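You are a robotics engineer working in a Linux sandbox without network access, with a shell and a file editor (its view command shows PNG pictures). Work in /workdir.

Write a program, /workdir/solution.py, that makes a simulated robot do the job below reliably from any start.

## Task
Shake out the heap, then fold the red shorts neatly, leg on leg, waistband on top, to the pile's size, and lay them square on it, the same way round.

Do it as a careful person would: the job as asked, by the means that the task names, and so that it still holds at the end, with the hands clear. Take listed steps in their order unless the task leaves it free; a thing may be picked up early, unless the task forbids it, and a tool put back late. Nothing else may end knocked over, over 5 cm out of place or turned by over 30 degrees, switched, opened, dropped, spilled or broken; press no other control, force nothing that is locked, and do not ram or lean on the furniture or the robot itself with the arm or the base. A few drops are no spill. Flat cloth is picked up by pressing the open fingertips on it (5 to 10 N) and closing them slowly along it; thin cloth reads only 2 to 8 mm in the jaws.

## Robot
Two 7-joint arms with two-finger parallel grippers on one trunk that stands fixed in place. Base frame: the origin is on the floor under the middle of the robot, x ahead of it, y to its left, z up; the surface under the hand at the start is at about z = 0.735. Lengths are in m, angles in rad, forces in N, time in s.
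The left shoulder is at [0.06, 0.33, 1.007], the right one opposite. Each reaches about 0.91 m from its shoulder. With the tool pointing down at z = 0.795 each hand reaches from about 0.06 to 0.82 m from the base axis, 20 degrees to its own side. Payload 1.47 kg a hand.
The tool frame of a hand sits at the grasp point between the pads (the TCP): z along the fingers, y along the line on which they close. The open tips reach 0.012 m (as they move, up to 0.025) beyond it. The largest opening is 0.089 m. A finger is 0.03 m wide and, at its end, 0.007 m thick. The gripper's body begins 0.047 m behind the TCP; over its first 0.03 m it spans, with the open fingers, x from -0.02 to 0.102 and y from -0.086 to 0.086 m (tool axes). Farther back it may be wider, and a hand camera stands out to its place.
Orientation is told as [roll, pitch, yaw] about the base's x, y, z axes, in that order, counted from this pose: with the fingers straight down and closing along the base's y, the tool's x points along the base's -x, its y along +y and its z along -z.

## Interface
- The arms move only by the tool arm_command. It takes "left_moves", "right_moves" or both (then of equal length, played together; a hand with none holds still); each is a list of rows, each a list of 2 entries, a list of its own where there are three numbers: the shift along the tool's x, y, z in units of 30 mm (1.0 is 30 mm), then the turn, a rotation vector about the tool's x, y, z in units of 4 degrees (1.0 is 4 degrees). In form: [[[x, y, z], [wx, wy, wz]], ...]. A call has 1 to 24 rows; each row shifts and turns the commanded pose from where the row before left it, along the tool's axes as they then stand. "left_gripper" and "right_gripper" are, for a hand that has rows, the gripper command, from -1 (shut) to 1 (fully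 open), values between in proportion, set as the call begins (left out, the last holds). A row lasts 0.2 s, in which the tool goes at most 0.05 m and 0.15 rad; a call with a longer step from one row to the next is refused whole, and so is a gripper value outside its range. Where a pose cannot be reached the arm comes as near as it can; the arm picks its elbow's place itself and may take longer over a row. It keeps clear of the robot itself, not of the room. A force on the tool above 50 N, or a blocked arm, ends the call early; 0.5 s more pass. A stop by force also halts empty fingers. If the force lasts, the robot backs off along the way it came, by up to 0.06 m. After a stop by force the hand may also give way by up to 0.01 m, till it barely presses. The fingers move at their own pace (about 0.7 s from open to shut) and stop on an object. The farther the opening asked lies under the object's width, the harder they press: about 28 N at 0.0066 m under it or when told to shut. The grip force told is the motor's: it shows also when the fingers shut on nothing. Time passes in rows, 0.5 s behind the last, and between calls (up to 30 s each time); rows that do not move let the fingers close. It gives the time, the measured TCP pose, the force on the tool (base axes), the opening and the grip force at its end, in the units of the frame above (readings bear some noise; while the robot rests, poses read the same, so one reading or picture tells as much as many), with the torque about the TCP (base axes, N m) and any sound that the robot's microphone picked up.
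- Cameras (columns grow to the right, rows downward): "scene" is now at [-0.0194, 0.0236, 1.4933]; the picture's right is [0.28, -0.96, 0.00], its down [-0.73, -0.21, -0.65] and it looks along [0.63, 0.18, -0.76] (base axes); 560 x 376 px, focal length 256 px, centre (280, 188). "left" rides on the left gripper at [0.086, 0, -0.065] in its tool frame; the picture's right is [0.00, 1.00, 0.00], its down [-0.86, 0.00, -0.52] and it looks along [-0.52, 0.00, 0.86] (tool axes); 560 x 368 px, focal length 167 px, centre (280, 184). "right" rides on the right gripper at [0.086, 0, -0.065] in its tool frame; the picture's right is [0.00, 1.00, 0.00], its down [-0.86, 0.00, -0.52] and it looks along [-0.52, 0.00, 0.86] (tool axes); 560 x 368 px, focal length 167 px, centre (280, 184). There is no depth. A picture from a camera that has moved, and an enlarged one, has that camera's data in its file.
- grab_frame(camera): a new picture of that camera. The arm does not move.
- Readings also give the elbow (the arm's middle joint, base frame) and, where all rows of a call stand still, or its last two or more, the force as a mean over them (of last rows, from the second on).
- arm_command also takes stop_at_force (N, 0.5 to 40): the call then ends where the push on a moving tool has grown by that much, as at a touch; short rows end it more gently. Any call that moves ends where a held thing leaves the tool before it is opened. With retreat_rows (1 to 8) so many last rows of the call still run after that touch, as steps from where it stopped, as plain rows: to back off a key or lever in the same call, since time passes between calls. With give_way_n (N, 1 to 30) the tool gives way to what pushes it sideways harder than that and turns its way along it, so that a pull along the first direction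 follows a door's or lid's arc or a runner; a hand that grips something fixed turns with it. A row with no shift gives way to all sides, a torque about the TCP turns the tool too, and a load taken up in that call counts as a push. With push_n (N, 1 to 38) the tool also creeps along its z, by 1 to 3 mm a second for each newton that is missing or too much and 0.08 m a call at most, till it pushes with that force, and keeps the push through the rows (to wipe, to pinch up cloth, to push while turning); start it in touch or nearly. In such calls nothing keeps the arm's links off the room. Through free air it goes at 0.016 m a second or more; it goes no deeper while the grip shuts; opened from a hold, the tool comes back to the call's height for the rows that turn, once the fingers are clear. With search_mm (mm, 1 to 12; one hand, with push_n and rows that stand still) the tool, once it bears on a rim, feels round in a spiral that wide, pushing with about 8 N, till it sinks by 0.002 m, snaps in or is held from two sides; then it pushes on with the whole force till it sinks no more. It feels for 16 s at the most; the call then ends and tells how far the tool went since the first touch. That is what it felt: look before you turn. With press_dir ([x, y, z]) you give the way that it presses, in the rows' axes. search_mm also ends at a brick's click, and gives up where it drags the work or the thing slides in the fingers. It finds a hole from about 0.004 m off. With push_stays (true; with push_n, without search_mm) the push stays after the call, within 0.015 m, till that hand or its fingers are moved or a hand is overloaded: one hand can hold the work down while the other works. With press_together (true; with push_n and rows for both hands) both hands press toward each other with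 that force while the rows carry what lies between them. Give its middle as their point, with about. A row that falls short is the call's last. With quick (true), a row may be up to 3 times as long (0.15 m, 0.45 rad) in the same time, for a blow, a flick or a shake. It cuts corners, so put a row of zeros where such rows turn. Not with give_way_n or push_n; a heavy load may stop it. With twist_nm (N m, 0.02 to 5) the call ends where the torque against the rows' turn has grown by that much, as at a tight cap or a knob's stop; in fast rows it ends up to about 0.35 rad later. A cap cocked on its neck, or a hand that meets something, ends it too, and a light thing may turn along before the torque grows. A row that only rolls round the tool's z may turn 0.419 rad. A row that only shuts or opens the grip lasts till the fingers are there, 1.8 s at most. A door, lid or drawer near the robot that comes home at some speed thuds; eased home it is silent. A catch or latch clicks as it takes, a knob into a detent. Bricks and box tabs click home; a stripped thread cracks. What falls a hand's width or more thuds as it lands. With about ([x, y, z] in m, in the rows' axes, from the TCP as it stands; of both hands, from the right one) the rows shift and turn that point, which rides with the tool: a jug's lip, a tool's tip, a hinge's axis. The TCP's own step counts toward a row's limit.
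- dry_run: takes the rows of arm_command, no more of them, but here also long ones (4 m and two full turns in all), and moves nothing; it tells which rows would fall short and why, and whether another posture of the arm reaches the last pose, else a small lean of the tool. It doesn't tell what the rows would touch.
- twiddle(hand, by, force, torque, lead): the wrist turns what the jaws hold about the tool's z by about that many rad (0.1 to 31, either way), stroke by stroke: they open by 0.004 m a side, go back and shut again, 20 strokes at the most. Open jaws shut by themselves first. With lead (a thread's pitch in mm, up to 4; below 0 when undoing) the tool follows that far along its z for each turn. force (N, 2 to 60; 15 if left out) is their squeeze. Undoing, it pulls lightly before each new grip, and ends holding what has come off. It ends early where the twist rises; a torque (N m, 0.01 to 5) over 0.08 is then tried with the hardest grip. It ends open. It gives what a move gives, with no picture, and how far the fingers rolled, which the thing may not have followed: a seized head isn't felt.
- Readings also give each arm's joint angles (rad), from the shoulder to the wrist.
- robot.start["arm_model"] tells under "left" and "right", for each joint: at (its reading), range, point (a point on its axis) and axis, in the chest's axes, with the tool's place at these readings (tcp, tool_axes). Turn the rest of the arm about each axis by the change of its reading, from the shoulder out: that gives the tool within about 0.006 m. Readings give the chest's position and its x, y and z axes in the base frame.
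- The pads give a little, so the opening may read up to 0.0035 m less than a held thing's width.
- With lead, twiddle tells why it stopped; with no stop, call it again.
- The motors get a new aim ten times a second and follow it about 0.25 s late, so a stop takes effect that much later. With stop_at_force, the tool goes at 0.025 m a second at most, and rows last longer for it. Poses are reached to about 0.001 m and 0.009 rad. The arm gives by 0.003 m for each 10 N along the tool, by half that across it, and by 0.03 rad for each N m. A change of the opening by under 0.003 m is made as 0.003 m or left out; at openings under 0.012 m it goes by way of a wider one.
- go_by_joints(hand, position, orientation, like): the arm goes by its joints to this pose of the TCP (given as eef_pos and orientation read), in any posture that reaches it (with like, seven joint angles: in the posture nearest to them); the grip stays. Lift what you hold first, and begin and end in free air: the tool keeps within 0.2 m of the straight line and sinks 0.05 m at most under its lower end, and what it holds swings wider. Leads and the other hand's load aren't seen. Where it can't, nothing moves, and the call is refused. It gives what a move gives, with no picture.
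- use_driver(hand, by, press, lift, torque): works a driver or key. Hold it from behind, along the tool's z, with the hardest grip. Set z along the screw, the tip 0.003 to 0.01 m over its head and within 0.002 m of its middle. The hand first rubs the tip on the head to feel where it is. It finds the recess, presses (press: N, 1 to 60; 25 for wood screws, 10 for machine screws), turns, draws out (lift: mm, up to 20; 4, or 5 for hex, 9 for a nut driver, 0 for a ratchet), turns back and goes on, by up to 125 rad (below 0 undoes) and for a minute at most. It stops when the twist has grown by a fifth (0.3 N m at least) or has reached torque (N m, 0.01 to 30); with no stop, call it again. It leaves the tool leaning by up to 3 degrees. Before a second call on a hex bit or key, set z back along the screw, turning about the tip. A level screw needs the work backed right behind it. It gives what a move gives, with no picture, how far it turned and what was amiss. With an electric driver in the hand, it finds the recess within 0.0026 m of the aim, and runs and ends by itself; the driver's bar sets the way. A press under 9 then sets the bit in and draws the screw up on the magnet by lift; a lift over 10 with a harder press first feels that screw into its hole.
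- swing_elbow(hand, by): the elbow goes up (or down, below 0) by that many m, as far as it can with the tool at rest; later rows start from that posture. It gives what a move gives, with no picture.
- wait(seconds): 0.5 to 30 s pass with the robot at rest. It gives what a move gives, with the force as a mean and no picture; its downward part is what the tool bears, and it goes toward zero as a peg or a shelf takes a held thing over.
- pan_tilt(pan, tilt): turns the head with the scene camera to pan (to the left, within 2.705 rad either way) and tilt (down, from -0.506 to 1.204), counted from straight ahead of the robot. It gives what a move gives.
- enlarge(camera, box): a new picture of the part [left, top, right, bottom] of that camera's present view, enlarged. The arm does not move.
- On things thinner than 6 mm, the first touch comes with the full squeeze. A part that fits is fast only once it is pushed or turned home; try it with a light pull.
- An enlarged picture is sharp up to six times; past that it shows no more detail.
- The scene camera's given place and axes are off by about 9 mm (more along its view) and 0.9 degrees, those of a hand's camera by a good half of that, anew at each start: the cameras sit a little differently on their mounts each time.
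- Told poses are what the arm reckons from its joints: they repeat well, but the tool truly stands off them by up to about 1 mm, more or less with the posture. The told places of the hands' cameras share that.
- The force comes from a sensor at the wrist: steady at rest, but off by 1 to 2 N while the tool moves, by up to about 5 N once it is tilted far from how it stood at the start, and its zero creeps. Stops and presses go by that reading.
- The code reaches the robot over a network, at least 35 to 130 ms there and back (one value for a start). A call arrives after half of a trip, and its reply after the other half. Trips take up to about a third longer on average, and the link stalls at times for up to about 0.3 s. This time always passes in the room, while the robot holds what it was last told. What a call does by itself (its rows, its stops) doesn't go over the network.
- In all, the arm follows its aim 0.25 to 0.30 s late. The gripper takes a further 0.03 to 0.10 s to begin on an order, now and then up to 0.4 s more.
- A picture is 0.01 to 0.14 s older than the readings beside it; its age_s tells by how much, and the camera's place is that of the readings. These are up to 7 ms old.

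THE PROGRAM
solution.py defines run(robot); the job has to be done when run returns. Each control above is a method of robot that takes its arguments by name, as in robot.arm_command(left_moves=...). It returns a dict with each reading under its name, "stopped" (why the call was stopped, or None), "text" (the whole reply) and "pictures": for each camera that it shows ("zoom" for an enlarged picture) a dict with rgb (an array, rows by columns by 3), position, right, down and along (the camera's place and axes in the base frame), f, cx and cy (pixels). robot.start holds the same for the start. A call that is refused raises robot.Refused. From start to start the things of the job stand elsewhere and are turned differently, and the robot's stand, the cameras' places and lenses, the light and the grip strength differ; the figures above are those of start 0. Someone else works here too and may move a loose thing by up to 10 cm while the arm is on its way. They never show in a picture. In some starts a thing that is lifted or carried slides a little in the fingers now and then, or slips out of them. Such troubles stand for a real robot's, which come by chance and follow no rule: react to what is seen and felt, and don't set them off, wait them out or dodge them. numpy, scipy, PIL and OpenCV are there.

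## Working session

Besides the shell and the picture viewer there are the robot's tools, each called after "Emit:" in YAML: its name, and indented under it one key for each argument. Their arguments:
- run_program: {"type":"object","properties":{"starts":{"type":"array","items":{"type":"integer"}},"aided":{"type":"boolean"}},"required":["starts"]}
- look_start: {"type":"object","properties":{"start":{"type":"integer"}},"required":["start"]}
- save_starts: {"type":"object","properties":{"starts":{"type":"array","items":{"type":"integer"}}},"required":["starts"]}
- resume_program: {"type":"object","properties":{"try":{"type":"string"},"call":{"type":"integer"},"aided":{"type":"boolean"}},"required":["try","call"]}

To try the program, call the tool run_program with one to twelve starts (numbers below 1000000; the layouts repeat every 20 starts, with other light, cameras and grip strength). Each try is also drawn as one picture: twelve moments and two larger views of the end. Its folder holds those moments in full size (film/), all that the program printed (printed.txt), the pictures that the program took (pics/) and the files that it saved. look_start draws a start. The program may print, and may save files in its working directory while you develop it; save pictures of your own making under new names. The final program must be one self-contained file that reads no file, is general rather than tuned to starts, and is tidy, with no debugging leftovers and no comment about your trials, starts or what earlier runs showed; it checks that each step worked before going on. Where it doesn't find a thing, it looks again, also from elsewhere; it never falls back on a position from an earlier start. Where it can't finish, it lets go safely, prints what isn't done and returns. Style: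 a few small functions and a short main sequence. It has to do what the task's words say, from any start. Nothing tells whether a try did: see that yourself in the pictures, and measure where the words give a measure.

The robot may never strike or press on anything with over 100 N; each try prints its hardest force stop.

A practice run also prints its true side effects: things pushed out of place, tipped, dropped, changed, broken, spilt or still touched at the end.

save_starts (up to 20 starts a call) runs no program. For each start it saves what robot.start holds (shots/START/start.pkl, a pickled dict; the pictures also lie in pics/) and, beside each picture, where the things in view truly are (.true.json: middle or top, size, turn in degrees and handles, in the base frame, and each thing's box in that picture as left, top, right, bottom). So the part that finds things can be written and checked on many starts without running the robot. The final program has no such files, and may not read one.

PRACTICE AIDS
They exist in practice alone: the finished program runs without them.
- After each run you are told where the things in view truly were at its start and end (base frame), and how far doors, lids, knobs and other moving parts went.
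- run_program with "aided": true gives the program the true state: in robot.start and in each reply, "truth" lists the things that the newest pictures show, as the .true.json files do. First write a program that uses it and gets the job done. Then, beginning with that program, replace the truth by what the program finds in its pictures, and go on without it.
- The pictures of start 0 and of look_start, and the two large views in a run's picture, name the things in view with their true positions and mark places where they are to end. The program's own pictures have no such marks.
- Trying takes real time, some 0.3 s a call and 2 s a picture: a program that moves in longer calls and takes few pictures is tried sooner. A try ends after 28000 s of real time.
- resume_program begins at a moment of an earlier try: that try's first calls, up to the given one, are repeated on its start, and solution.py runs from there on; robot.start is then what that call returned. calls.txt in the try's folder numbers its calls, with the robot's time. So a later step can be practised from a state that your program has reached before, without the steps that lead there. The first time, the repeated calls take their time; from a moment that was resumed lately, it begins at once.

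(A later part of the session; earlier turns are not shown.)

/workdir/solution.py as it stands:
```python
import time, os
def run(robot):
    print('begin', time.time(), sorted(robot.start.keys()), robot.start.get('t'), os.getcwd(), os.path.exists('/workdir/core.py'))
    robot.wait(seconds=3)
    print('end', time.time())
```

```bash
cd /workdir && ls && cat core.py
```

```text
__pycache__
big.py
build.sh
core.py
core_006.py
core_007.py
core_008.py
dev.py
geo.py
layouts.pkl
lib0.py
lib1.py
m.txt
m0.txt
m1.txt
mock.py
mont.py
pics
qh.py
runs
shots
showlooks.py
sl.py
solution.py
solution_008.py
sq.py
start0
t_a.py
t_cal.py
t_gap.py
t_lane.py
t_lay.py
t_table.py
t_vis.py
variant.py
view
vis1.py
"""Shake out the red shorts, fold them leg on leg and crosswise, and lay them on their pile."""
import contextlib
import itertools

import cv2
import numpy as np
from scipy.optimize import least_squares
from scipy.spatial.transform import Rotation

HANDS = ("left", "right")
SIDE = {"left": 1, "right": -1}
SHOULDER = {hand: np.array([0.06, 0.33 * SIDE[hand], 1.007]) for hand in HANDS}
TABLE, PILE_TOP = 0.735, 0.767
LENGTH, HALF_WAIST, HALF_HEM, FOLD = 0.465, 0.19, 0.29, 0.268
WIDE, OPEN, NARROW, SHUT = 1.0, 0.3, -0.3, -1.0
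UPRIGHT = [-0.6, -0.3, 0.0, 2.2, 0.0, 1.3, -0.7]


class Setback(Exception):
    """A step did not work out."""


def require(condition, otherwise):
    if not condition:
        raise Setback(otherwise)


def heading(angle):
    return np.array([np.cos(angle), np.sin(angle)])


def bearing(vector):
    return np.arctan2(vector[1], vector[0])


def wrap(angle, middle=0.0):
    return (angle - middle + np.pi) % (2 * np.pi) - np.pi + middle


# Arms. A pose is [x, y, z, yaw, lean along x, lean along y]; at yaw 0 the hand's camera is on the far side.

def attitude(pose):
    return Rotation.from_rotvec([pose[5], -pose[4], 0]) * Rotation.from_euler("xz", [np.pi, pose[3]])


def overreach(hand, poses, shortest=0.28, longest=0.61):
    """How far the wrist would lie outside the shell round the shoulder that it can reach."""
    tilt = np.linalg.norm(poses[:, 4:], axis=1, keepdims=True)
    axis = np.hstack([poses[:, 4:] * np.sinc(tilt / np.pi), -np.cos(tilt)])
    wrist = poses[:, :3] - 0.247 * axis - SHOULDER[hand]
    along = (wrist * axis).sum(1)
    span = np.hypot(along, np.linalg.norm(np.cross(wrist, axis), axis=1) - 0.076)
    return np.maximum(span - longest, shortest - span).clip(0)


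LEANS = np.array([[0, 0, 0, 0, a, b] for a in np.arange(-60, 61) for b in np.arange(-60, 61)]) * 0.03


def within_reach(hand, pose):
    """The pose, leaned by as little as brings it within reach."""
    if overreach(hand, pose[None], 0.21, 0.63)[0] == 0 and pose[2] < TABLE + 0.16:
        return pose
    poses = pose + LEANS
    return poses[np.argmin(np.linalg.norm(LEANS, axis=1) + 60 * overreach(hand, poses))]


def eased(hand, pose):
    """The pose, pointing no farther from the shoulder than leaves the wrist bent."""
    out, height = pose[:2] - SHOULDER[hand][:2], pose[2] - TABLE
    most = max(0.07 + 2.2 * height, 1.1 * np.linalg.norm(out) + 1.3 * height - 0.33)
    excess = max(0, pose[4:] @ heading(bearing(out)) - most)
    return pose - [0, 0, 0, 0, *(excess * heading(bearing(out)))]


def pinch_pose(hand, z, spot, yaw, slack, lean=0.0):
    """A pose with both fingertips level at spot, turned from yaw by at most slack."""
    lean = eased(hand, np.array([*spot, z, yaw, *(lean * heading(yaw))]))[4:] @ heading(yaw)
    turn, tilt = (a.ravel() for a in np.meshgrid(np.linspace(-slack, slack, 21), np.arange(-0.45, 0.86, 0.05)))
    poses = np.array([[*spot, z, yaw + a, *(b * heading(yaw + a))] for a, b in zip(turn, tilt)])
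    miss = overreach(hand, poses, 0.215, 0.628) + (abs(poses[:, 3] - bearing(spot - SHOULDER[hand][:2])) > 2.8)
    best = np.argmin(abs(turn) + 0.8 * abs(tilt - lean) + 100 * miss)
    require(miss[best] < 0.008, "the cloth lies out of reach")
    return poses[best]


class Arms:
    def __init__(self, robot):
        self.robot, self.now, self.holding = robot, robot.start, set()

    def place(self, hand):
        return np.array(self.now[hand + "_eef_pos"])

    def axes(self, hand):
        return Rotation.from_euler("xyz", self.now[hand + "_orientation"]) * Rotation.from_euler("y", np.pi)

    def pose(self, hand):
        place, finger = self.place(hand), self.axes(hand).apply([0, 0, 1])
        lean = np.arccos(np.clip(-finger[2], -1, 1)) * heading(bearing(finger))
        yaw = bearing((Rotation.from_rotvec([-lean[1], lean[0], 0]) * self.axes(hand)).apply([1, 0, 0]))
        wound = bearing(place - SHOULDER[hand]) + SIDE[hand] * self.now[hand + "_joint angles"][6]
        return np.array([*place, wrap(yaw, wound), *lean])

    def raised(self, hand, by):
        return self.pose(hand) + [0, 0, by, 0, 0, 0]

    def twist(self, hand):
        """How far the upper arm is rolled away from carrying the elbow upright."""
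        return abs(self.now[hand + "_joint angles"][2])

    def yaws(self):
        return {hand: self.pose(hand)[3] for hand in HANDS}

    def middle(self):
        return (self.place("left") + self.place("right"))[:2] / 2

    def width(self):
        return np.linalg.norm(self.place("left") - self.place("right"))

    def send(self, rows, grip=None, **options):
        """One call with these rows for each hand; notes any cloth that has left the fingers."""
        for hand in rows:
            options[hand + "_moves"] = rows[hand]
            if grip is not None:
                options[hand + "_gripper"] = float(grip)
        self.now = self.robot.arm_command(**options)
        lost = {hand for hand in self.holding if self.now[hand + "_opening"] < 0.001}
        self.holding -= lost
        require(not lost, "the cloth slipped from the fingers")

    def stay(self, hands, rows=1, **options):
        self.send({hand: [[[0, 0, 0], [0, 0, 0]]] * rows for hand in hands}, **options)

    def trace(self, ways, step):
        """Poses for each hand, one a row, along straight lines through the waypoints."""
        hands = list(ways[0])
        goal = np.array([self.pose(hand) for hand in hands])
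        path = [goal]
        for way in ways:
            start, goal = goal, np.array([way[hand] for hand in hands], float)
            for coarse in between(start, goal, step, 0.12):
                leaned = np.array([within_reach(hand, pose) for hand, pose in zip(hands, coarse)])
                path += between(path[-1], leaned, 0.048, 0.145)
        return {hand: [poses[i] for poses in path[1:]] for i, hand in enumerate(hands)}

    def rows(self, hand, poses):
        place, axes, rows = self.place(hand), self.axes(hand), []
        for pose in poses:
            shift, turn = axes.inv().apply(pose[:3] - place), (axes.inv() * attitude(pose)).as_rotvec()
            shift *= min(1, 0.0495 / max(np.linalg.norm(shift), 1e-9))
            turn *= min(1, 0.149 / max(np.linalg.norm(turn), 1e-9))
            rows.append([(shift / 0.03).tolist(), (turn / np.radians(4)).tolist()])
            place, axes = place + axes.apply(shift), axes * Rotation.from_rotvec(turn)
        return rows

    def move(self, *ways, step=0.045, **options):
        """Go through the waypoints, each {hand: pose}, and make sure of having arrived."""
        path = self.trace(ways, step)
        for first in range(0, len(next(iter(path.values()))), 24):
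            part = {hand: poses[first:first + 24] for hand, poses in path.items()}
            self.send({hand: self.rows(hand, poses) for hand, poses in part.items()}, **options)
            if "stop_at_force" in options and self.now["stopped"]:
                return
            require(all(np.linalg.norm(self.place(hand) - poses[-1][:3]) < 0.03 for hand, poses in part.items()),
                    "an arm did not get through")

    def shake(self, by):
        rows = {}
        for hand in self.holding:
            shift, rest = self.axes(hand).inv().apply(by) / 0.03, [0, 0, 0]
            rows[hand] = [[shift.tolist(), rest], [rest, rest], [(-shift).tolist(), rest], [rest, rest]] * 2
        self.send(rows, quick=True)

    def gather(self, spots, opening, closing, floor=TABLE, hover=0.1, force=7):
        """Press the open fingertips on the cloth and close them along it; spots: {hand: (place, yaw, slack)}."""
        self.park([hand for hand in spots if self.twist(hand) > 1.4])
        poses = {hand: pinch_pose(hand, floor + 0.024, *spot) for hand, spot in spots.items()}
        above = {hand: pose + [0, 0, hover, 0, 0, 0] for hand, pose in poses.items()}
        near = {hand: pose - [*attitude(pose).apply([0, 0, 0.011]), 0, 0, 0] for hand, pose in poses.items()}
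        self.move({hand: self.raised(hand, max(0, above[hand][2] - self.place(hand)[2])) for hand in poses},
                  above, near, grip=opening)
        for _ in range(3):
            self.stay(poses, 6, push_n=force)
            if all(self.now[hand + "_wrist_force"][2] > force / 2 for hand in poses):
                break
        for grip in np.linspace(opening, closing, 1 + int(np.ceil((opening - closing) / 0.7)))[1:]:
            self.stay(poses, grip=grip, push_n=force)

    def pinch(self, spots, opening=OPEN, **options):
        self.gather(spots, opening, SHUT, **options)
        self.holding |= {hand for hand in spots if self.now[hand + "_opening"] > 0.001}
        require(self.holding >= set(spots), "the fingers missed the cloth")

    def let_go(self, hands, opening=OPEN):
        self.holding -= set(hands)
        self.stay(hands, grip=opening)

    def park(self, hands=HANDS):
        """Take empty hands up and out of the head camera's view, and untwist their arms."""
        if hands:
            self.move({hand: self.raised(hand, max(0, 0.9 - self.place(hand)[2])) for hand in hands},
                      {hand: [0.4, 0.63 * SIDE[hand], 1.02, 0, 0, 0] for hand in hands}, grip=OPEN)
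        for hand in hands:
            if self.twist(hand) > 0.9:
                with contextlib.suppress(self.robot.Refused):
                    self.now = self.robot.go_by_joints(hand=hand, position=self.now[hand + "_eef_pos"],
                                                       orientation=self.now[hand + "_orientation"], like=UPRIGHT)


def between(start, goal, step, turn):
    """Even steps from start to goal, for several poses at once."""
    change = goal - start
    turning = abs(change[:, 3]) + np.linalg.norm(change[:, 4:], axis=1)
    count = int(np.ceil(max(np.linalg.norm(change[:, :3], axis=1).max() / step, turning.max() / turn) - 1e-6))
    return [start + change * (k + 1) / max(count, 1) for k in range(max(count, 1))]


# Pictures. Masks are maps of the table seen from straight above.

CELL = 0.0025
MAP_Y, MAP_X = np.meshgrid(0.9 - CELL * np.arange(720), 1.1 - CELL * np.arange(400))


def project(camera, points):
    ray = np.asarray(points, float) - camera["position"]
    across = np.stack([ray @ camera["right"], ray @ camera["down"]], -1)
    return [camera["cx"], camera["cy"]] + camera["f"] * across / (ray @ camera["along"])[..., None]


def corrected(camera, error):
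    turn = Rotation.from_rotvec(error[3:]).as_matrix()
    return dict(camera, position=camera["position"] + error[:3],
                **{axis: turn @ camera[axis] for axis in ("right", "down", "along")})


def from_above(camera, z):
    pixel = project(camera, np.dstack([MAP_X, MAP_Y, np.full_like(MAP_X, z)])).astype(np.float32) - 0.5
    return cv2.remap(cv2.GaussianBlur(camera["rgb"], (0, 0), 0.7), pixel, None, cv2.INTER_LINEAR).astype(np.float32)


def disc(radius):
    return cv2.getStructuringElement(cv2.MORPH_ELLIPSE, (2 * round(radius / CELL) + 1,) * 2)


def red(top):
    mask = ((top[..., 1] < 0.58 * top[..., 0]) & (top[..., 2] < 0.7 * top[..., 0]) & (top[..., 0] > 25)).astype(np.uint8)
    return cv2.morphologyEx(cv2.morphologyEx(mask, cv2.MORPH_CLOSE, disc(0.003)), cv2.MORPH_OPEN, disc(0.005))


def patches(mask, least):
    """The connected parts of at least that area, largest first."""
    _, labels, stats, _ = cv2.connectedComponentsWithStats(mask)
    return [(labels == i).astype(np.uint8) for i in 1 + np.argsort(-stats[1:, 4]) if stats[i, 4] * CELL ** 2 >= least]


def points(mask):
    return np.column_stack([MAP_X[mask > 0], MAP_Y[mask > 0]])


def filled(polygon):
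    cells = np.round(([0.9, 1.1] - np.asarray(polygon)[:, ::-1]) / CELL * 16).astype(np.int32)
    return cv2.fillPoly(np.zeros(MAP_X.shape, np.uint8), [cells], 1, shift=4)


def corner(mask, angle):
    """The mask's farthest tip in that direction, and the direction from it into the cloth."""
    cloth = points(mask)
    out = cloth @ heading(angle)
    tip = cloth[out > out.max() - 0.004].mean(0)
    return tip, bearing(cloth[np.linalg.norm(cloth - tip, axis=1) < 0.06].mean(0) - tip)


def around(spot, radius):
    return (np.hypot(MAP_X - spot[0], MAP_Y - spot[1]) < radius).astype(np.uint8)


def table_top(top):
    """The mask of the table as far as it is bare or under red cloth."""
    cloth = red(top) & (abs(MAP_Y) < 0.6)
    ring = cv2.dilate(cloth, disc(0.06)) > cv2.dilate(cloth, disc(0.025))
    smooth = cv2.GaussianBlur(top, (0, 0), 1.5) + 1
    colour = np.dstack([smooth[..., 1:] / smooth[..., :1], np.log(smooth[..., 0])])
    wood = (abs(colour - np.median(colour[ring], 0)) < [0.06, 0.11, 0.4]).all(-1).astype(np.uint8)
    tops = patches(cv2.morphologyEx(wood, cv2.MORPH_OPEN, disc(0.015)), 0.1)
    require(tops, "the table is not in view")
    table = filled(cv2.convexHull(points(tops[0]).astype(np.float32))[:, 0])
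    return cv2.morphologyEx(tops[0] | cloth & table, cv2.MORPH_CLOSE, disc(0.035))


def finger_end(pixels, direction, depth):
    """How far the pixels reach in that direction, and where the middle of their end lies across it."""
    along, across = pixels @ direction, pixels @ [-direction[1], direction[0]]
    end = across[along > along.max() - depth]
    return np.array([along.max(), (end.min() + end.max()) / 2])


def fingertip_misfit(picture, place, axes):
    """A function of the camera's error: how far the shut fingertips are seen from where they are."""
    at, scale = project(picture, place), picture["f"] / np.linalg.norm(place - picture["position"])
    direction = heading(bearing(project(picture, place + axes.apply([0, 0, 0.01])) - at))
    rgb = cv2.GaussianBlur(picture["rgb"], (0, 0), 1.2).astype(float)
    dark = (rgb.max(-1) < 0.5 * np.percentile(rgb[..., 0], 70)) & (np.ptp(rgb, axis=-1) < 0.25 * rgb.max(-1) + 4)
    dark = cv2.morphologyEx(dark.astype(np.uint8), cv2.MORPH_OPEN, np.ones((7, 7)))
    count, labels, stats, middles = cv2.connectedComponentsWithStats(dark)
    large = [i for i in range(1, count) if stats[i, 4] > (0.02 * scale) ** 2]
    if not large:
        return lambda error: np.zeros(2)
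    finger = min(large, key=lambda i: np.linalg.norm(middles[i] - at + 0.015 * scale * direction))
    seen = finger_end(np.argwhere(labels == finger)[:, ::-1] + 0.5, direction, 0.018 * scale)
    tips = place + axes.apply(list(itertools.product((-0.015, 0.015), (-0.007, 0.007), (0.012, 0.022))))
    return lambda error: (finger_end(project(corrected(picture, error), tips), direction, 0.018 * scale) - seen) / scale


class Scene:
    """What the head camera tells about the table, the pile and the shorts."""

    def __init__(self, robot, arms):
        self.robot, self.error = robot, np.zeros(6)
< truncated lines 356-381 >
...e")["pictures"]["scene"], self.error), TABLE)
        free = table_top(top)
        outline = cv2.convexHull(points(free).astype(np.float32))[:, 0]
        self.table, self.near, self.left = filled(outline), outline[:, 0].min(), outline[:, 1].max()
        things = patches(red(top) & self.table, 0.01)[:2]
        require(len(things) == 2, "the heap and the pile are not both in view")
        self.pile = min(things, key=lambda thing: points(thing)[:, 1].mean())
        self.pile_left = points(self.pile)[:, 1].max()
        taken = (free == 0) & (abs(MAP_X - self.near - 0.44) < 0.08) & (MAP_Y > self.pile_left + 0.35)
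        self.lane = (self.pile_left + MAP_Y[taken].min()) / 2
        self.measure_pile()

    def view(self, low, high):
        pixels = project(self.camera, [[x, y, TABLE] for x in (low[0], high[0]) for y in (low[1], high[1])])
        return self.zoom(pixels.min(0), pixels.max(0))

    def measure_pile(self):
        """The middle of the pile's folded edge, and the direction from there to its waistband."""
        pile = points(self.pile)
        picture = self.view(pile.min(0) - 0.05, pile.max(0) + 0.05)
        found = patches(red(from_above(picture, TABLE + 0.005)) & red(from_above(picture, PILE_TOP)), 0.02)
        footprint = points(max(found, key=lambda part: (part & self.pile).sum()))
        self.pile_angle = np.radians((cv2.minAreaRect(footprint.astype(np.float32))[2] + 45) % 90 - 45 + 2.3)
        ahead, left = heading(self.pile_angle), heading(self.pile_angle + np.pi / 2)
        self.pile_corner = (footprint @ ahead).min() * ahead + (footprint @ left).max() * left

    def shorts(self, heights=(0.005,)):
        """The mask of the shorts, as far as they are red when taken to lie at each of these heights."""
        picture = self.view([self.near - 0.02, self.pile_left - 0.1], [self.near + 0.62, self.left])
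        mask = self.table & ~cv2.dilate(self.pile, disc(0.01))
        for height in heights:
            mask &= red(from_above(picture, TABLE + height))
        found = patches(mask, 0.005)
        require(found, "the shorts are not in view")
        return found[0]


# The job.

def grasp_heap(arms, scene):
    heap = scene.shorts((0.005, 0.04))
    depth = cv2.distanceTransform(heap, cv2.DIST_L2, 5)
    spot = points(depth > 0.9 * depth.max())
    spot = spot[np.argmin(np.linalg.norm(spot - spot.mean(0), axis=1))]
    pose = pinch_pose("left", TABLE + 0.075, spot, bearing(spot - SHOULDER["left"][:2]), 0.5)
    arms.move({"left": pose + [0, 0, 0.13, 0, 0, 0]}, {"left": pose}, grip=0.4)
    arms.stay(["left"], grip=SHUT)
    if arms.now["left_opening"] > 0.001:
        arms.holding.add("left")
    else:
        arms.pinch({"left": (spot, pose[3], 0.5)})


def drag_out(arms, scene):
    """Let the shorts hang from the left hand, shake them and draw them out along the table; gives their far tip."""
    x, end = max(scene.near + 0.19, 0.42), min(scene.left - 0.05, scene.pile_left + 0.72)
    arms.move({"left": arms.raised("left", 0.15)}, {"left": [x, end - 0.64, 1.4, 0, 0.5, -0.6]})
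    arms.shake([0, 0, -0.07])
    arms.move({"left": [x, end - 0.61, 1.36, 0, 0.4, -0.6]}, {"left": [x, end, TABLE + 0.05, 0, 0, -0.3]})
    return corner(scene.shorts(), -np.pi / 2)


def pair(middle, z, width, yaws, across=np.pi / 2, lean=0.0, inward=0.0):
    """Both hands a width apart, the left one in the direction across.

    The fingers point ahead by lean and toward each other by inward."""
    poses = {}
    for hand, inward in zip(HANDS, np.broadcast_to(inward, 2)):
        out = SIDE[hand] * heading(across)
        tilt = lean * heading(across - np.pi / 2) - inward * out
        poses[hand] = eased(hand, np.array([*(middle + width / 2 * out), z, yaws[hand], *tilt]))
    return poses


def shake_taut(arms, force):
    """Draw the held edge taut and shake the shorts; gives the hands' distance."""
    arms.move({hand: arms.pose(hand) + [0, 0.16 * SIDE[hand], 0, 0, 0, 0] for hand in HANDS}, stop_at_force=force)
    require(arms.now["stopped"], "the cloth does not come taut")
    width = arms.width()
    arms.shake([0, 0, -0.07])
    return width


def spread(arms, scene):
    """Shake the shorts between both hands and lay them out toward the robot; gives their mask."""
    yaws, by_waist = arms.yaws(), arms.width() < 0.4
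    arms.move({hand: arms.raised(hand, 0.1) for hand in HANDS},
              pair([scene.near + 0.29, scene.lane], TABLE + 0.53, max(arms.width() - 0.015, 0.16), yaws, lean=0.9, inward=0.5))
    width = shake_taut(arms, V["taut"] if by_waist else 4)
    if width < 0.42:
        end, z = max(scene.near + 0.05, 0.275), TABLE + 0.04
    elif width > 0.545:
        end, z, width = 0.28, TABLE + 0.055, max(0.55, width - V["narrow"])
    else:
        return None
    arms.move(pair([min(scene.near + 0.52, 0.79), scene.lane - 0.02], TABLE + 0.48, width, yaws, lean=1.0, inward=0.5),
              pair([end, scene.lane], z, width, yaws, inward=0.5))
    return scene.shorts()


def reachable(hand, spot):
    return np.linalg.norm(spot - SHOULDER[hand][:2]) < 0.83


def centre_seam(arms, cloth):
    """Both ends of the centre seam, if the shorts lie open with their waistband between the hands."""
    middle = arms.middle()
    band, gap = points(cloth & around(middle, 0.07)), points(around(middle + [0.31, 0], 0.09) > cloth)
    if arms.width() > 0.42 or cloth.sum() * CELL ** 2 < 0.14 or min(len(band), len(gap)) < 100:
        return None
    waist = np.array([np.percentile(band[:, 0], 1), middle[1]])
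    crotch = gap[gap[:, 0] < gap[:, 0].min() + 0.008].mean(0)
    return (waist, crotch) if abs(crotch - waist - [0.27, 0]).max() < 0.04 else None


def pinch_far_corners(arms, cloth):
    """Change over to the two far corners, if there are two."""
    tips = {hand: corner(cloth, 0.6 * SIDE[hand])[0] for hand in HANDS}
    edge = tips["left"] - tips["right"]
    if min(tip[0] for tip in tips.values()) < arms.middle()[0] + 0.34 or np.linalg.norm(edge) < 0.26:
        return False
    arms.let_go(HANDS)
    across = bearing(edge)
    arms.pinch({hand: (tips[hand] + 0.018 * heading(across + np.pi / 2) - SIDE[hand] * 0.014 * heading(across),
                       across - np.pi * (hand == "left"), 1.2) for hand in HANDS})
    return True


def shake_out(arms, scene):
    """Regrasp trailing tips until the shorts lie open, held by the waistband; gives their mask and centre seam."""
    if not arms.holding:
        grasp_heap(arms, scene)
    for lay in range(14):
        if "right" not in arms.holding:
            tip, inward = drag_out(arms, scene)
            hand = "right" if lay and np.linalg.norm(tip - arms.place("left")[:2]) > 0.56 else "left"
        else:
            cloth = spread(arms, scene)
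            if cloth is None:
                arms.let_go(["right"])
                arms.park(["right"])
                continue
            seam = centre_seam(arms, cloth)
            if seam:
                return cloth, *seam
            if pinch_far_corners(arms, cloth):
                continue
            tip, inward = corner(cloth, 0)
            hand = min(HANDS, key=lambda hand: abs(arms.place(hand)[1] - tip[1]))
            deep = tip[0] - arms.place(hand)[0] > 0.36
            if not deep or not reachable(hand, tip) or arms.width() < 0.5:
                arms.let_go(HANDS)
                arms.park(["right"])
                if deep and hand == "right":
                    tip, inward = corner(scene.shorts(), -2.0)
                hand = "left"
        if hand in arms.holding:
            arms.let_go([hand])
        arms.pinch({hand: (tip + 0.018 * heading(inward), wrap(2 * inward + np.pi) / 2, 1.57)})
    raise Setback("the shorts stay tangled")


def leg_gap(cloth, crotch, seam):
    """The middle and the width of the gap between the legs, from the crotch to a little short of the hems."""
    ahead, left = heading(seam), heading(seam + np.pi / 2)
    along, across = (points(cloth) - crotch) @ ahead, (points(cloth) - crotch) @ left
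    middle, stations = 0.0, []
    for station in np.arange(0.01, 0.22, 0.005):
        row = np.sort(across[(abs(along - station) < 0.003) & (abs(across - middle) < 0.085)])
        if len(row) < 2 or row[0] > middle - 0.02 or row[-1] < middle + 0.02:
            break
        widths, middles = np.diff(row), (row[1:] + row[:-1]) / 2
        best = np.argmax(widths * (abs(middles - middle) < 0.02 + widths / 2))
        middle = middles[best] if widths[best] > 0.01 else middle
        stations.append((crotch + station * ahead + middle * left, widths[best]))
    require(len(stations) > 20, "the legs do not lie side by side")
    return stations[:-V["short"]]


def pinch_inner_hems(arms, scene, cloth, crotch, seam):
    """Draw the legs together with the left hand, step by step, until it can pinch both hems at once."""
    arms.let_go(["left"])
    for _ in range(4):
        gap = leg_gap(cloth, crotch, seam)
        if gap[-1][1] < 0.05:
            arms.pinch({"left": (gap[-1][0], seam, 0.15)}, min(WIDE, OPEN + gap[-1][1] / 0.045))
            return
        spot, width = ([gap[0]] + [station for station in gap if station[1] < 0.064])[-1]
        arms.gather({"left": (spot, seam, 0.15)}, WIDE, WIDE - min(width, 0.064) / 0.045)
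        arms.move({"left": arms.raised("left", 0.04)}, {"left": arms.raised("left", 0.15) + [*(gap[-1][0] - spot), 0, 0, 0, 0]})
        cloth = scene.shorts()
    raise Setback("the legs do not come together")


def pinch_in_line(arms, spot, yaw, **options):
    """With the left hand holding the far end of a fold, pinch its near end with the right one."""
    arms.move({"left": arms.raised("left", 0.012) + [0, 0.01, 0, 0, 0, -0.65], "right": arms.raised("right", 0.04)})
    arms.pinch({"right": (spot, yaw, 0.15, 0.35)}, hover=0.045, **options)


def lift_and_turn(arms, middle, z, across, **stance):
    """Lift the shorts by both hands and carry them, without slack, until the hands stand in the direction across."""
    start, width = bearing(arms.place("left") - arms.place("right")), arms.width() - 0.004
    first = {"left": arms.raised("left", 0.02), "right": eased("right", arms.raised("right", 0.03) + [0, -0.01, 0, 0, 0, 0.4])}
    ways = [first]
    for share in (0.25, 0.5, 0.75, 1):
        turn = share * (across - start)
        way = pair(arms.middle() + share * (middle - arms.middle()), z - (z - TABLE) * (1 - share) ** 2.5, width,
                   {hand: first[hand][3] + turn for hand in HANDS}, start + turn, **stance)
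        ways.append({hand: np.array([*way[hand][:4], *(first[hand] + share ** 2 * (way[hand] - first[hand]))[4:]]) for hand in HANDS})
    arms.move(*ways, step=0.04)


def release(arms, onward):
    """Open the fingers a little and stroke the held fold down."""
    arms.let_go(HANDS, NARROW)
    arms.move({hand: arms.pose(hand) + [*(0.035 * heading(onward)), 0.008, 0, 0, 0] for hand in HANDS},
              {hand: arms.pose(hand) + [*(0.05 * heading(onward)), 0.05, 0, 0, 0] for hand in HANDS})
    arms.park()


def fold_leg_on_leg(arms, scene, cloth, waist, crotch):
    """Lift the shorts along their middle, so that the halves fall together, and lay them down, waistband to the right."""
    seam = bearing(crotch - waist)
    pinch_inner_hems(arms, scene, cloth, crotch, seam)
    arms.let_go(["right"])
    pinch_in_line(arms, waist + V["waist"] * heading(seam), seam)
    y = scene.pile_left + 0.07 + arms.width() / 2
    lift_and_turn(arms, [0.42, y], TABLE + 0.39, np.pi / 2, inward=0.15)
    width, yaws = shake_taut(arms, 4), arms.yaws()
    arms.move(pair([0.26, y], TABLE + 0.32, width, yaws, lean=-0.5, inward=0.15),
              pair([min(0.66, scene.near + 0.42), y], TABLE + 0.036, width, yaws, inward=0.1))
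    release(arms, 0)


def folded_piece(scene):
    """The shorts folded leg on leg: their points, and the direction along their folded edge to the waistband."""
    cloth = points(scene.shorts((0.003, 0.015)))
    stations = cloth[:, 1].min() + np.arange(0.05, 0.25, 0.01)
    edge = [cloth[abs(cloth[:, 1] - y) < 0.004, 0].max(initial=0) for y in stations]
    return cloth, -np.pi / 2 - np.arctan(np.polyfit(stations, edge, 1)[0])


def fold_onto_pile(arms, scene):
    """Pick the shorts up along the crosswise fold and draw them onto the pile, waistband on top."""
    cloth, angle = folded_piece(scene)
    ahead, left = heading(angle), heading(angle + np.pi / 2)
    require(0.42 < np.ptp(cloth @ ahead) < 0.52 and 0.22 < np.ptp(cloth @ left) < 0.35, "the shorts do not lie leg on leg")
    scene.measure_pile()
    fold = np.percentile(cloth @ ahead, 99) - FOLD
    edge = cloth[abs(cloth @ ahead - fold) < 0.01] @ left
    options = dict(opening=V["cross"], floor=TABLE + 0.006, force=9)
    arms.pinch({"left": (fold * ahead + (edge.max() - 0.02) * left, angle - np.pi / 2, 0.35, 0.25)}, **options)
    pinch_in_line(arms, fold * ahead + (edge.min() + V["side"]) * left, angle + np.pi / 2, **options)
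    final, width = scene.pile_angle, arms.width() - 0.004
    goal = scene.pile_corner - (0.024 + width / 2) * heading(final + np.pi / 2) + 0.025 * heading(final)
    stretch = goal + width / 2 * heading(final + np.pi / 2) - SHOULDER["left"][:2]
    over = goal + heading(final) * max(s for s in np.arange(0, 0.26, 0.005) if np.linalg.norm(stretch + s * heading(final)) < 0.88)
    lift_and_turn(arms, (arms.middle() + over) / 2, PILE_TOP + 0.32, final + np.pi / 2, lean=0.4, inward=0.3)
    yaws, across = arms.yaws(), final + np.pi / 2
    arms.shake([0, 0, -0.04])
    arms.move(pair(over, PILE_TOP + 0.31, width, yaws, across, 0.7, (0.4, 0.05)))
    arms.stay(HANDS, 3)
    arms.move(pair(over, PILE_TOP + 0.28, width, yaws, across, 0.7, (0.4, 0.05)),
              pair(goal + 0.03 * heading(final), PILE_TOP + 0.07, width, yaws, across, 0.45, (0.4, 0.05)),
              pair(goal, PILE_TOP + 0.042, width, yaws, across, 0.45, (0.4, 0.05)), step=0.03)
    release(arms, final + np.pi)
    scene.measure_pile()


def recover(arms, scene):
    """Leave the shorts in the left hand, or else on the free part of the table."""
    if arms.holding == {"right"}:
        arms.park(["left"])
        x, y = scene.near + 0.25, scene.pile_left + 0.22
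        arms.move({"right": arms.raised("right", max(0, 1.0 - arms.place("right")[2]))}, {"right": [x, y, 1.35, 0, 0, 0]},
                  {"right": [x, y, TABLE + 0.15, 0, 0, 0]})
    arms.let_go(["right"])
    arms.park([hand for hand in HANDS if hand not in arms.holding])


def run(robot):
    arms = Arms(robot)
    scene = Scene(robot, arms)
    for attempt in range(ATTEMPTS):
        try:
            if attempt:
                recover(arms, scene)
            fold_leg_on_leg(arms, scene, *shake_out(arms, scene))
            fold_onto_pile(arms, scene)
            return
        except Setback as setback:
            print("Starting over:", setback)


ATTEMPTS = 6
V = dict(taut=6, narrow=0.12, short=5, waist=0.028, cross=1.0, side=0.035)
```

```bash
cd /workdir && cat variant.py dev.py build.sh mock.py
```

```text
def _variant(n):
    V.update([dict(inset=0.02, corner=-0.15, tip=0.014, inset2=0.022), dict(inset=0.014, corner=-0.3, tip=0.012, inset2=0.016)][n % 2])
    _log('variant', n, V)


# ---- development wrapper ----
import inspect as _inspect, pickle as _pickle, time as _time, traceback as _tb
_LOG = open('log.txt', 'w'); _T0 = _time.time(); _S = dict(n=0, k=0, truth=None, t=0)
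def _log(*a):
    print(*a, file=_LOG, flush=True)
class _Over(Exception): pass
class _Proxy:
    def __init__(s, robot): s._r = robot; s.start = robot.start; s.Refused = robot.Refused; _S['truth'] = robot.start.get('truth'); _S['now'] = robot.start
    def __getattr__(s, name):
        f = getattr(s._r, name)
        def call(**kw):
            tag = '/'.join(x.function for x in _inspect.stack(0)[1:7][::-1] if x.function not in ('run', '_run', 'send', '<module>', 'zoom', 'view', 'wrapped', '_shorts', '_pile') )[-48:]
            if _S['t'] > SIM_LIMIT: raise _Over()
            r = f(**kw); _S['n'] += 1
            if r.get('truth'): _S['truth'] = r['truth']
            if 'left_eef_pos' in r:
                _S['t'] = r['t'] - s.start['t']; _S['now'] = r
                a = Arms(s); a.now = r
                _log(f"#{_S['n']} [{tag}] t={r['t']} w={_time.time()-_T0:.0f}", *[f"{h[0]}:{np.round(a.pose(h),3).tolist()} F={r[h+'_wrist_force']} op={r[h+'_opening']}" for h in HANDS], (r.get('stopped') or '')[:150])
                _log('        q', np.round(r['left_joint angles'], 1).tolist(), np.round(r['right_joint angles'], 1).tolist())
            else: _log(f"#{_S['n']} [{tag}] {name}")
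            if name == 'enlarge': _S['zoom'] = r['pictures']['zoom']
            return r
        return call
def _keep(self, name, mask=None):
    _S['k'] += 1
    t = _S['truth'] or []
    for x in t:
        if 'football' in x['name']: _log('     truth', {k: v for k, v in x.items() if k in ('own_corners', 'neck', 'lies_open', 'top_z')})
    _log('     pile', [(x['centre'], x['yaw']) for x in t if 'folded' in x['name']])
    _pickle.dump(dict(cam=corrected(_S['zoom'], self.error), truth=t, mask=None if mask is None else np.packbits(mask), n=_S['n'],
                      now={k: v for k, v in _S['now'].items() if k not in ('pictures', 'truth', 'text')},
                      scene={k: (np.packbits(v) if k in ('table', 'pile') else v) for k, v in vars(self).items() if k not in ('robot', 'camera')}),
                 open(f"look{_S['k']:02d}_{name}.pkl", 'wb'))
_shorts0, _pile0 = Scene.shorts, Scene.measure_pile
def _shorts(self, *a, **k):
    m = None
    try:
        m = _shorts0(self, *a, **k); return m
    finally: _keep(self, _inspect.stack(0)[1].function, m)
def _pile(self, *a, **k):
    try: return _pile0(self, *a, **k)
    finally: _keep(self, 'pile')
Scene.shorts, Scene.measure_pile = _shorts, _pile
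_scene0 = Scene.__init__
def _scene(self, *a): _S['scene'] = self; _scene0(self, *a)
Scene.__init__ = _scene
def _snap(name):
    sc = _S.get('scene')
    if sc is None or not hasattr(sc, 'pile_left'): return
    sc.view([sc.near - 0.02, sc.pile_left - (0.45 if 'onto_pile' in name else 0.1)], [sc.near + 0.62, sc.left]); _keep(sc, name)
def _after(cls, fn, callers):
    f0 = getattr(cls, fn)
    def wrapped(self, *a, **k):
        who = _inspect.stack(0)[1].function
        if who == 'shake_taut': who = _inspect.stack(0)[2].function
        try: return f0(self, *a, **k)
        finally:
            if who in callers and _S['t'] <= SIM_LIMIT: _snap(f'x_{who}_{fn}')
    setattr(cls, fn, wrapped)
_after(Arms, 'pinch', ('take_waist_corners', 'take_hem_corners', 'fold_onto_pile'))
_after(Arms, 'let_go', ('fold_onto_pile',))
_after(Arms, 'shake', ('lay_doubled', 'hang_and_lay'))
_after(Arms, 'stay', ('fold_onto_pile',))
_KEYS = {(0.355, 0.165): 0, (0.435, 0.158): 1, (0.384, 0.26): 2, (0.425, 0.183): 3, (0.384, 0.079): 4, (0.446, 0.124): 5, (0.467, 0.269): 6, (0.451, 0.103): 7, (0.388, 0.252): 8, (0.404, 0.226): 9, (0.383, 0.081): 10, (0.427, 0.178): 11, (0.442, 0.139): 12, (0.428, 0.175): 13, (0.433, 0.163): 14, (0.431, 0.167): 15, (0.419, 0.195): 16, (0.452, 0.316): 17, (0.405, 0.225): 18, (0.429, 0.173): 19}
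def _start_no(robot):
    p = robot.start['left_eef_pos']
    k = min(_KEYS, key=lambda k: abs(k[0] - p[0]) + abs(k[1] - p[1]))
    return _KEYS[k]
_init0 = Setback.__init__
def _init(self, *a): _log('!!! SETBACK', *a); _init0(self, *a)
Setback.__init__ = _init
_run = run
def run(robot):
    _variant(_start_no(robot))
    try: _run(_Proxy(robot)); print('returned at', _S['t'])
    except _Over: print('time limit')
    except Exception: _log(_tb.format_exc()); print(_tb.format_exc()[-400:])
#!/bin/bash
cd /workdir; (cat core.py; echo "SIM_LIMIT = ${1:-330}"; cat variant.py dev.py) > solution.py; python3 -m py_compile solution.py && echo built
"""kinematic stand-in: checks reach, joint limits, link clearance and the program's logic"""
import os, pickle, sys, inspect, numpy as np, cv2
from scipy.spatial.transform import Rotation as R_
import core as C
S0=pickle.load(open('shots/0/start.pkl','rb')); LAY=pickle.load(open('layouts.pkl','rb'))
GAP=[.56,.46,.53,.56,.56,.56,.5,.53,.56,.6,.49,.52,.51,.52,.58,.52,.49,.55,.56,.5]
CH=np.array([0,0,1.007])
def rod(a,t):
    K=np.array([[0,-a[2],a[1]],[a[2],0,-a[0]],[-a[1],a[0],0]]); return np.eye(3)+np.sin(t)*K+(1-np.cos(t))*K@K
class Arm:
    def __init__(s,h):
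        m=S0['arm_model'][h]; s.h=h; s.q0=np.array(m['at']); s.P=np.array(m['point'])+CH; s.A=np.array(m['axis']); s.A/=np.linalg.norm(s.A,axis=1)[:,None]
        s.lim=np.array(m['range']); s.t=np.array(m['tcp'])+CH; s.R=R_.from_matrix(np.array(m['tool_axes']).T).as_matrix(); s.q=s.q0.copy()
    def fk(s,q):
        R=np.eye(3); t=np.zeros(3); P=[];A=[]
        for i in range(7):
            P.append(R@s.P[i]+t); A.append(R@s.A[i]); Q=rod(s.A[i],q[i]-s.q0[i]); t=t+R@(s.P[i]-Q@s.P[i]); R=R@Q
        return R@s.t+t,R@s.R,np.array(P),np.array(A)
    def ik(s,p,R):
        q=s.q.copy()
        for it in range(40):
            x,Q,P,A=s.fk(q); e=np.r_[p-x,0.3*R_.from_matrix(R@Q.T).as_rotvec()]
            if np.linalg.norm(e)<3e-4 and it>3: break
            J=np.vstack([np.cross(A,x-P).T,0.3*A.T]); Ji=J.T@np.linalg.inv(J@J.T+1e-4*np.eye(6))
            d=Ji@e
            if it<3: d+=(np.eye(7)-Ji@J)@(-0.3*q*np.array([0,0,1,0,0.2,0,0]))
            q=np.clip(q+np.clip(d,-0.2,0.2),s.lim[:,0]+0.03,s.lim[:,1]-0.03)
        s.q=q; return np.linalg.norm(e)
    def caps(s):
        x,Q,P,A=s.fk(s.q)
        return [(P[0],P[3],0.06),(P[3],P[4],0.05),(P[4],x-0.247*Q[:,2],0.05),(x-0.247*Q[:,2],x-0.08*Q[:,2],0.045),(x-0.06*Q[:,2]+0.04*Q[:,1],x-0.06*Q[:,2]-0.04*Q[:,1],0.03),(x-0.07*Q[:,2],x-0.07*Q[:,2]+0.08*Q[:,0],0.025)]
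U=np.linspace(0,1,12)[:,None]
def cd(a,b): return np.linalg.norm((a[0]+U*(a[1]-a[0]))[:,None]-(b[0]+U*(b[1]-b[0]))[None],axis=-1).min()-a[2]-b[2]
class Robot:
    class Refused(Exception): pass
    def __init__(s,st,verbose):
        s.a={h:Arm(h) for h in C.HANDS}; s.op={h:0.089 for h in C.HANDS}; s.t=0; s.v=verbose; s.st=st; s.taut=0.66; s.start=s.read(None); s.L=LAY[st]
    def read(s,stop,push=0):
        d=dict(t=s.t,stopped=stop)
        for h,a in s.a.items():
            x,Q,_,_=a.fk(a.q); d[h+'_eef_pos']=x.tolist(); d[h+'_orientation']=R_.from_matrix(Q@np.diag([-1.,1,-1])).as_euler('xyz').tolist()
            d[h+'_opening']=s.op[h]; d[h+'_wrist_force']=[0,0,push]; d[h+'_joint angles']=a.q.tolist()
        return d
    def go_by_joints(s,hand,position,orientation,like):
        a=s.a[hand]; x,Q,_,_=a.fk(a.q); a.q=np.array(like); a.ik(x,Q); return s.read(None)
    def arm_command(s,**k):
        tag='/'.join(x.function for x in inspect.stack(0)[2:6][::-1] if x.function not in('run','move','<module>','main'))
        hs=[h for h in C.HANDS if h+'_moves' in k]; n=len(k[hs[0]+'_moves']); assert 1<=n<=24 and all(len(k[h+'_moves'])==n for h in hs)
        cur={h:s.a[h].fk(s.a[h].q)[:2] for h in hs}; f=3 if k.get('quick') else 1; stop=None; worst=dict(err=0,arm=9,body=9,low=9,wall=9,dq=0)
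        for i in range(n):
            d0=np.linalg.norm(s.a['left'].fk(s.a['left'].q)[0]-s.a['right'].fk(s.a['right'].q)[0])
            for h in hs:
                v,w=map(np.array,k[h+'_moves'][i]); v=v*0.03; w=np.radians(4*w)
                assert np.linalg.norm(v)<=0.05*f and np.linalg.norm(w)<=0.15*f,(v,w)
                if 'stop_at_force' in k: v=v*min(1,max(0.0,s.taut-0.035-d0)/2/max(np.linalg.norm(v),1e-9))
                p,Q=cur[h]; cur[h]=(p+Q@v,Q@R_.from_rotvec(w).as_matrix()); q=s.a[h].q.copy()
                worst['err']=max(worst['err'],s.a[h].ik(*cur[h])); worst['dq']=max(worst['dq'],abs(q-s.a[h].q).max())
            cl,cr=s.a['left'].caps(),s.a['right'].caps()
            worst['arm']=min(worst['arm'],min(cd(a,b) for a in cl for b in cr))
            body=[(np.array([0.06,y,0.7]),np.array([0.06,y,1.0]),0.065) for y in(0.33,-0.33)]+[(np.array([-0.05,0,1.0]),np.array([-0.05,0,1.5]),0.06)]
            worst['body']=min(worst['body'],min(cd(a,b) for a in cl[2:]+cr[2:] for b in body))
            worst['low']=min(worst['low'],min(min(a[0][2],a[1][2])-a[2]-0.735 for a in cl[1:]+cr[1:]))
            worst['wall']=min(worst['wall'],s.L['x0']+0.65-max(max(cur[h][0][0]+0.025 for h in hs),max(max(a[0][0],a[1][0])+a[2] for a in cl+cr)))
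            s.t+=0.2
            if 'stop_at_force' in k and np.linalg.norm(cur['left'][0]-cur['right'][0])>s.taut-0.04: stop='asked'; break
        s.t+=0.6
        for h in hs:
            if h+'_gripper' in k: assert -1<=k[h+'_gripper']<=1; s.op[h]=max(0.004,(k[h+'_gripper']+1)/2*0.089)
        bad=worst['err']>0.005 or worst['arm']<0.03 or worst['body']<0.02 or worst['low']<0.015 or worst['wall']<0.06 or worst['dq']>0.7
        r=s.read(stop,k.get('push_n',0))
        if bad and 'stay' not in tag or s.v:
            A=C.Arms(s); A.now=r
            print(s.st,'BAD' if bad else '   ',f'{s.t:5.1f}',tag,{a:round(float(b),3) for a,b in worst.items()},*[f"{h[0]}{np.round(A.pose(h),2).tolist()} q{np.round(s.a[h].q,1).tolist()}" for h in hs])
        return r
class Scene:
    def __init__(s,robot,arms):
        L=robot.L; s.r=robot; s.arms=arms; s.near=L['x0']; s.left=L['y1']; u=C.heading(L['A']); v=C.heading(L['A']+np.pi/2)
        s.pile_angle=L['A']; s.pile_corner=L['C']-0.133*u+0.161*v; s.pile_left=max(s.pile_corner[1],(s.pile_corner+0.257*u)[1]); s.n={}; s.lane=s.pile_left+GAP[robot.st]/2
        s.pile=C.filled([s.pile_corner,s.pile_corner+0.257*u,s.pile_corner+0.257*u-0.3*v,s.pile_corner-0.3*v]); s.table=C.filled([[s.near,s.left],[s.near+0.65,s.left],[s.near+.65,s.left-1.3],[s.near,s.left-1.3]])
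        for left, right in (([0.45, 0.42, 0.91], [0.42, -0.02, 0.93]), ([0.62, 0.2, 0.93], [0.6, -0.2, 0.91]),([0.42, 0.1, 0.93], [0.42, -0.42, 0.91])):
            arms.move({"left": [*left, -1.1, 0.4, -0.8], "right": [*right, 1.1, 0.4, 0.8]}, grip=-1)
        arms.park()
    def measure_pile(s): pass
    def shorts(s,*a,**k):
        f=inspect.stack(0)[1].function; s.n[f]=n=s.n.get(f,0)+1; l=s.arms.place('left')[:2]; r=s.arms.place('right')[:2]; A=np.array
        if f=='grasp_heap': P=[A([s.near+0.24,s.pile_left+0.2])+0.11*C.heading(a) for a in np.arange(0,6.2,0.3)]
        if f=='drag_out': L=0.45 if n==1 else 0.62; P=[l,l+[0.08,-L+0.08],l+[0,-L],l+[-0.08,-L+0.08]]; s.r.taut=0.7
        def opened(c,g): return [c+[-.01,.19],c+[0.45,0.26],c+[0.45,g],c+[0.26,0.01],c+[0.26,-0.01],c+[0.45,-g],c+[0.45,-0.26],c+[-.01,-.19]]
        if f=='spread':
            c=(l+r)/2; s.c=c
            P=[l,r+[0.44,0.17],r] if n==1 else [l,l+[0.44,-0.17],r] if n==2 else [l,c+[0.46,0.19],c+[0.46,-0.19],r] if n==3 else opened(c,0.048)
            s.r.taut=0.7 if n<3 else 0.39; s.l,s.rr=l,r
            if n==2: s.r.taut=0.75
        if f=='shake_out': P=[s.l,s.rr+[0.41,0.17],s.rr]
        if f=='pinch_inner_hems': P=opened(s.c,0.02); s.r.taut=0.45
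        if f=='folded_piece':
            T=-np.pi/2+0.1; u=C.heading(T); v=C.heading(T+np.pi/2); N=A([min(0.66,s.near+0.42)+0.03,s.pile_left+0.045]); P=[N,N-0.27*u,N-0.46*u-0.045*v,N-0.46*u-0.285*v,N-0.27*u-0.27*v,N-0.19*v]
        return C.filled(P)&s.table
C.Scene=Scene
if __name__=='__main__':
    sts=[int(a) for a in sys.argv[1:]] or range(20)
    for st in sts:
        r=Robot(st,len(sts)==1); C.ATTEMPTS=1; C.VARIANT=int(os.environ.get('V',0)); C.run(r); print(st,'done',round(r.t))
```

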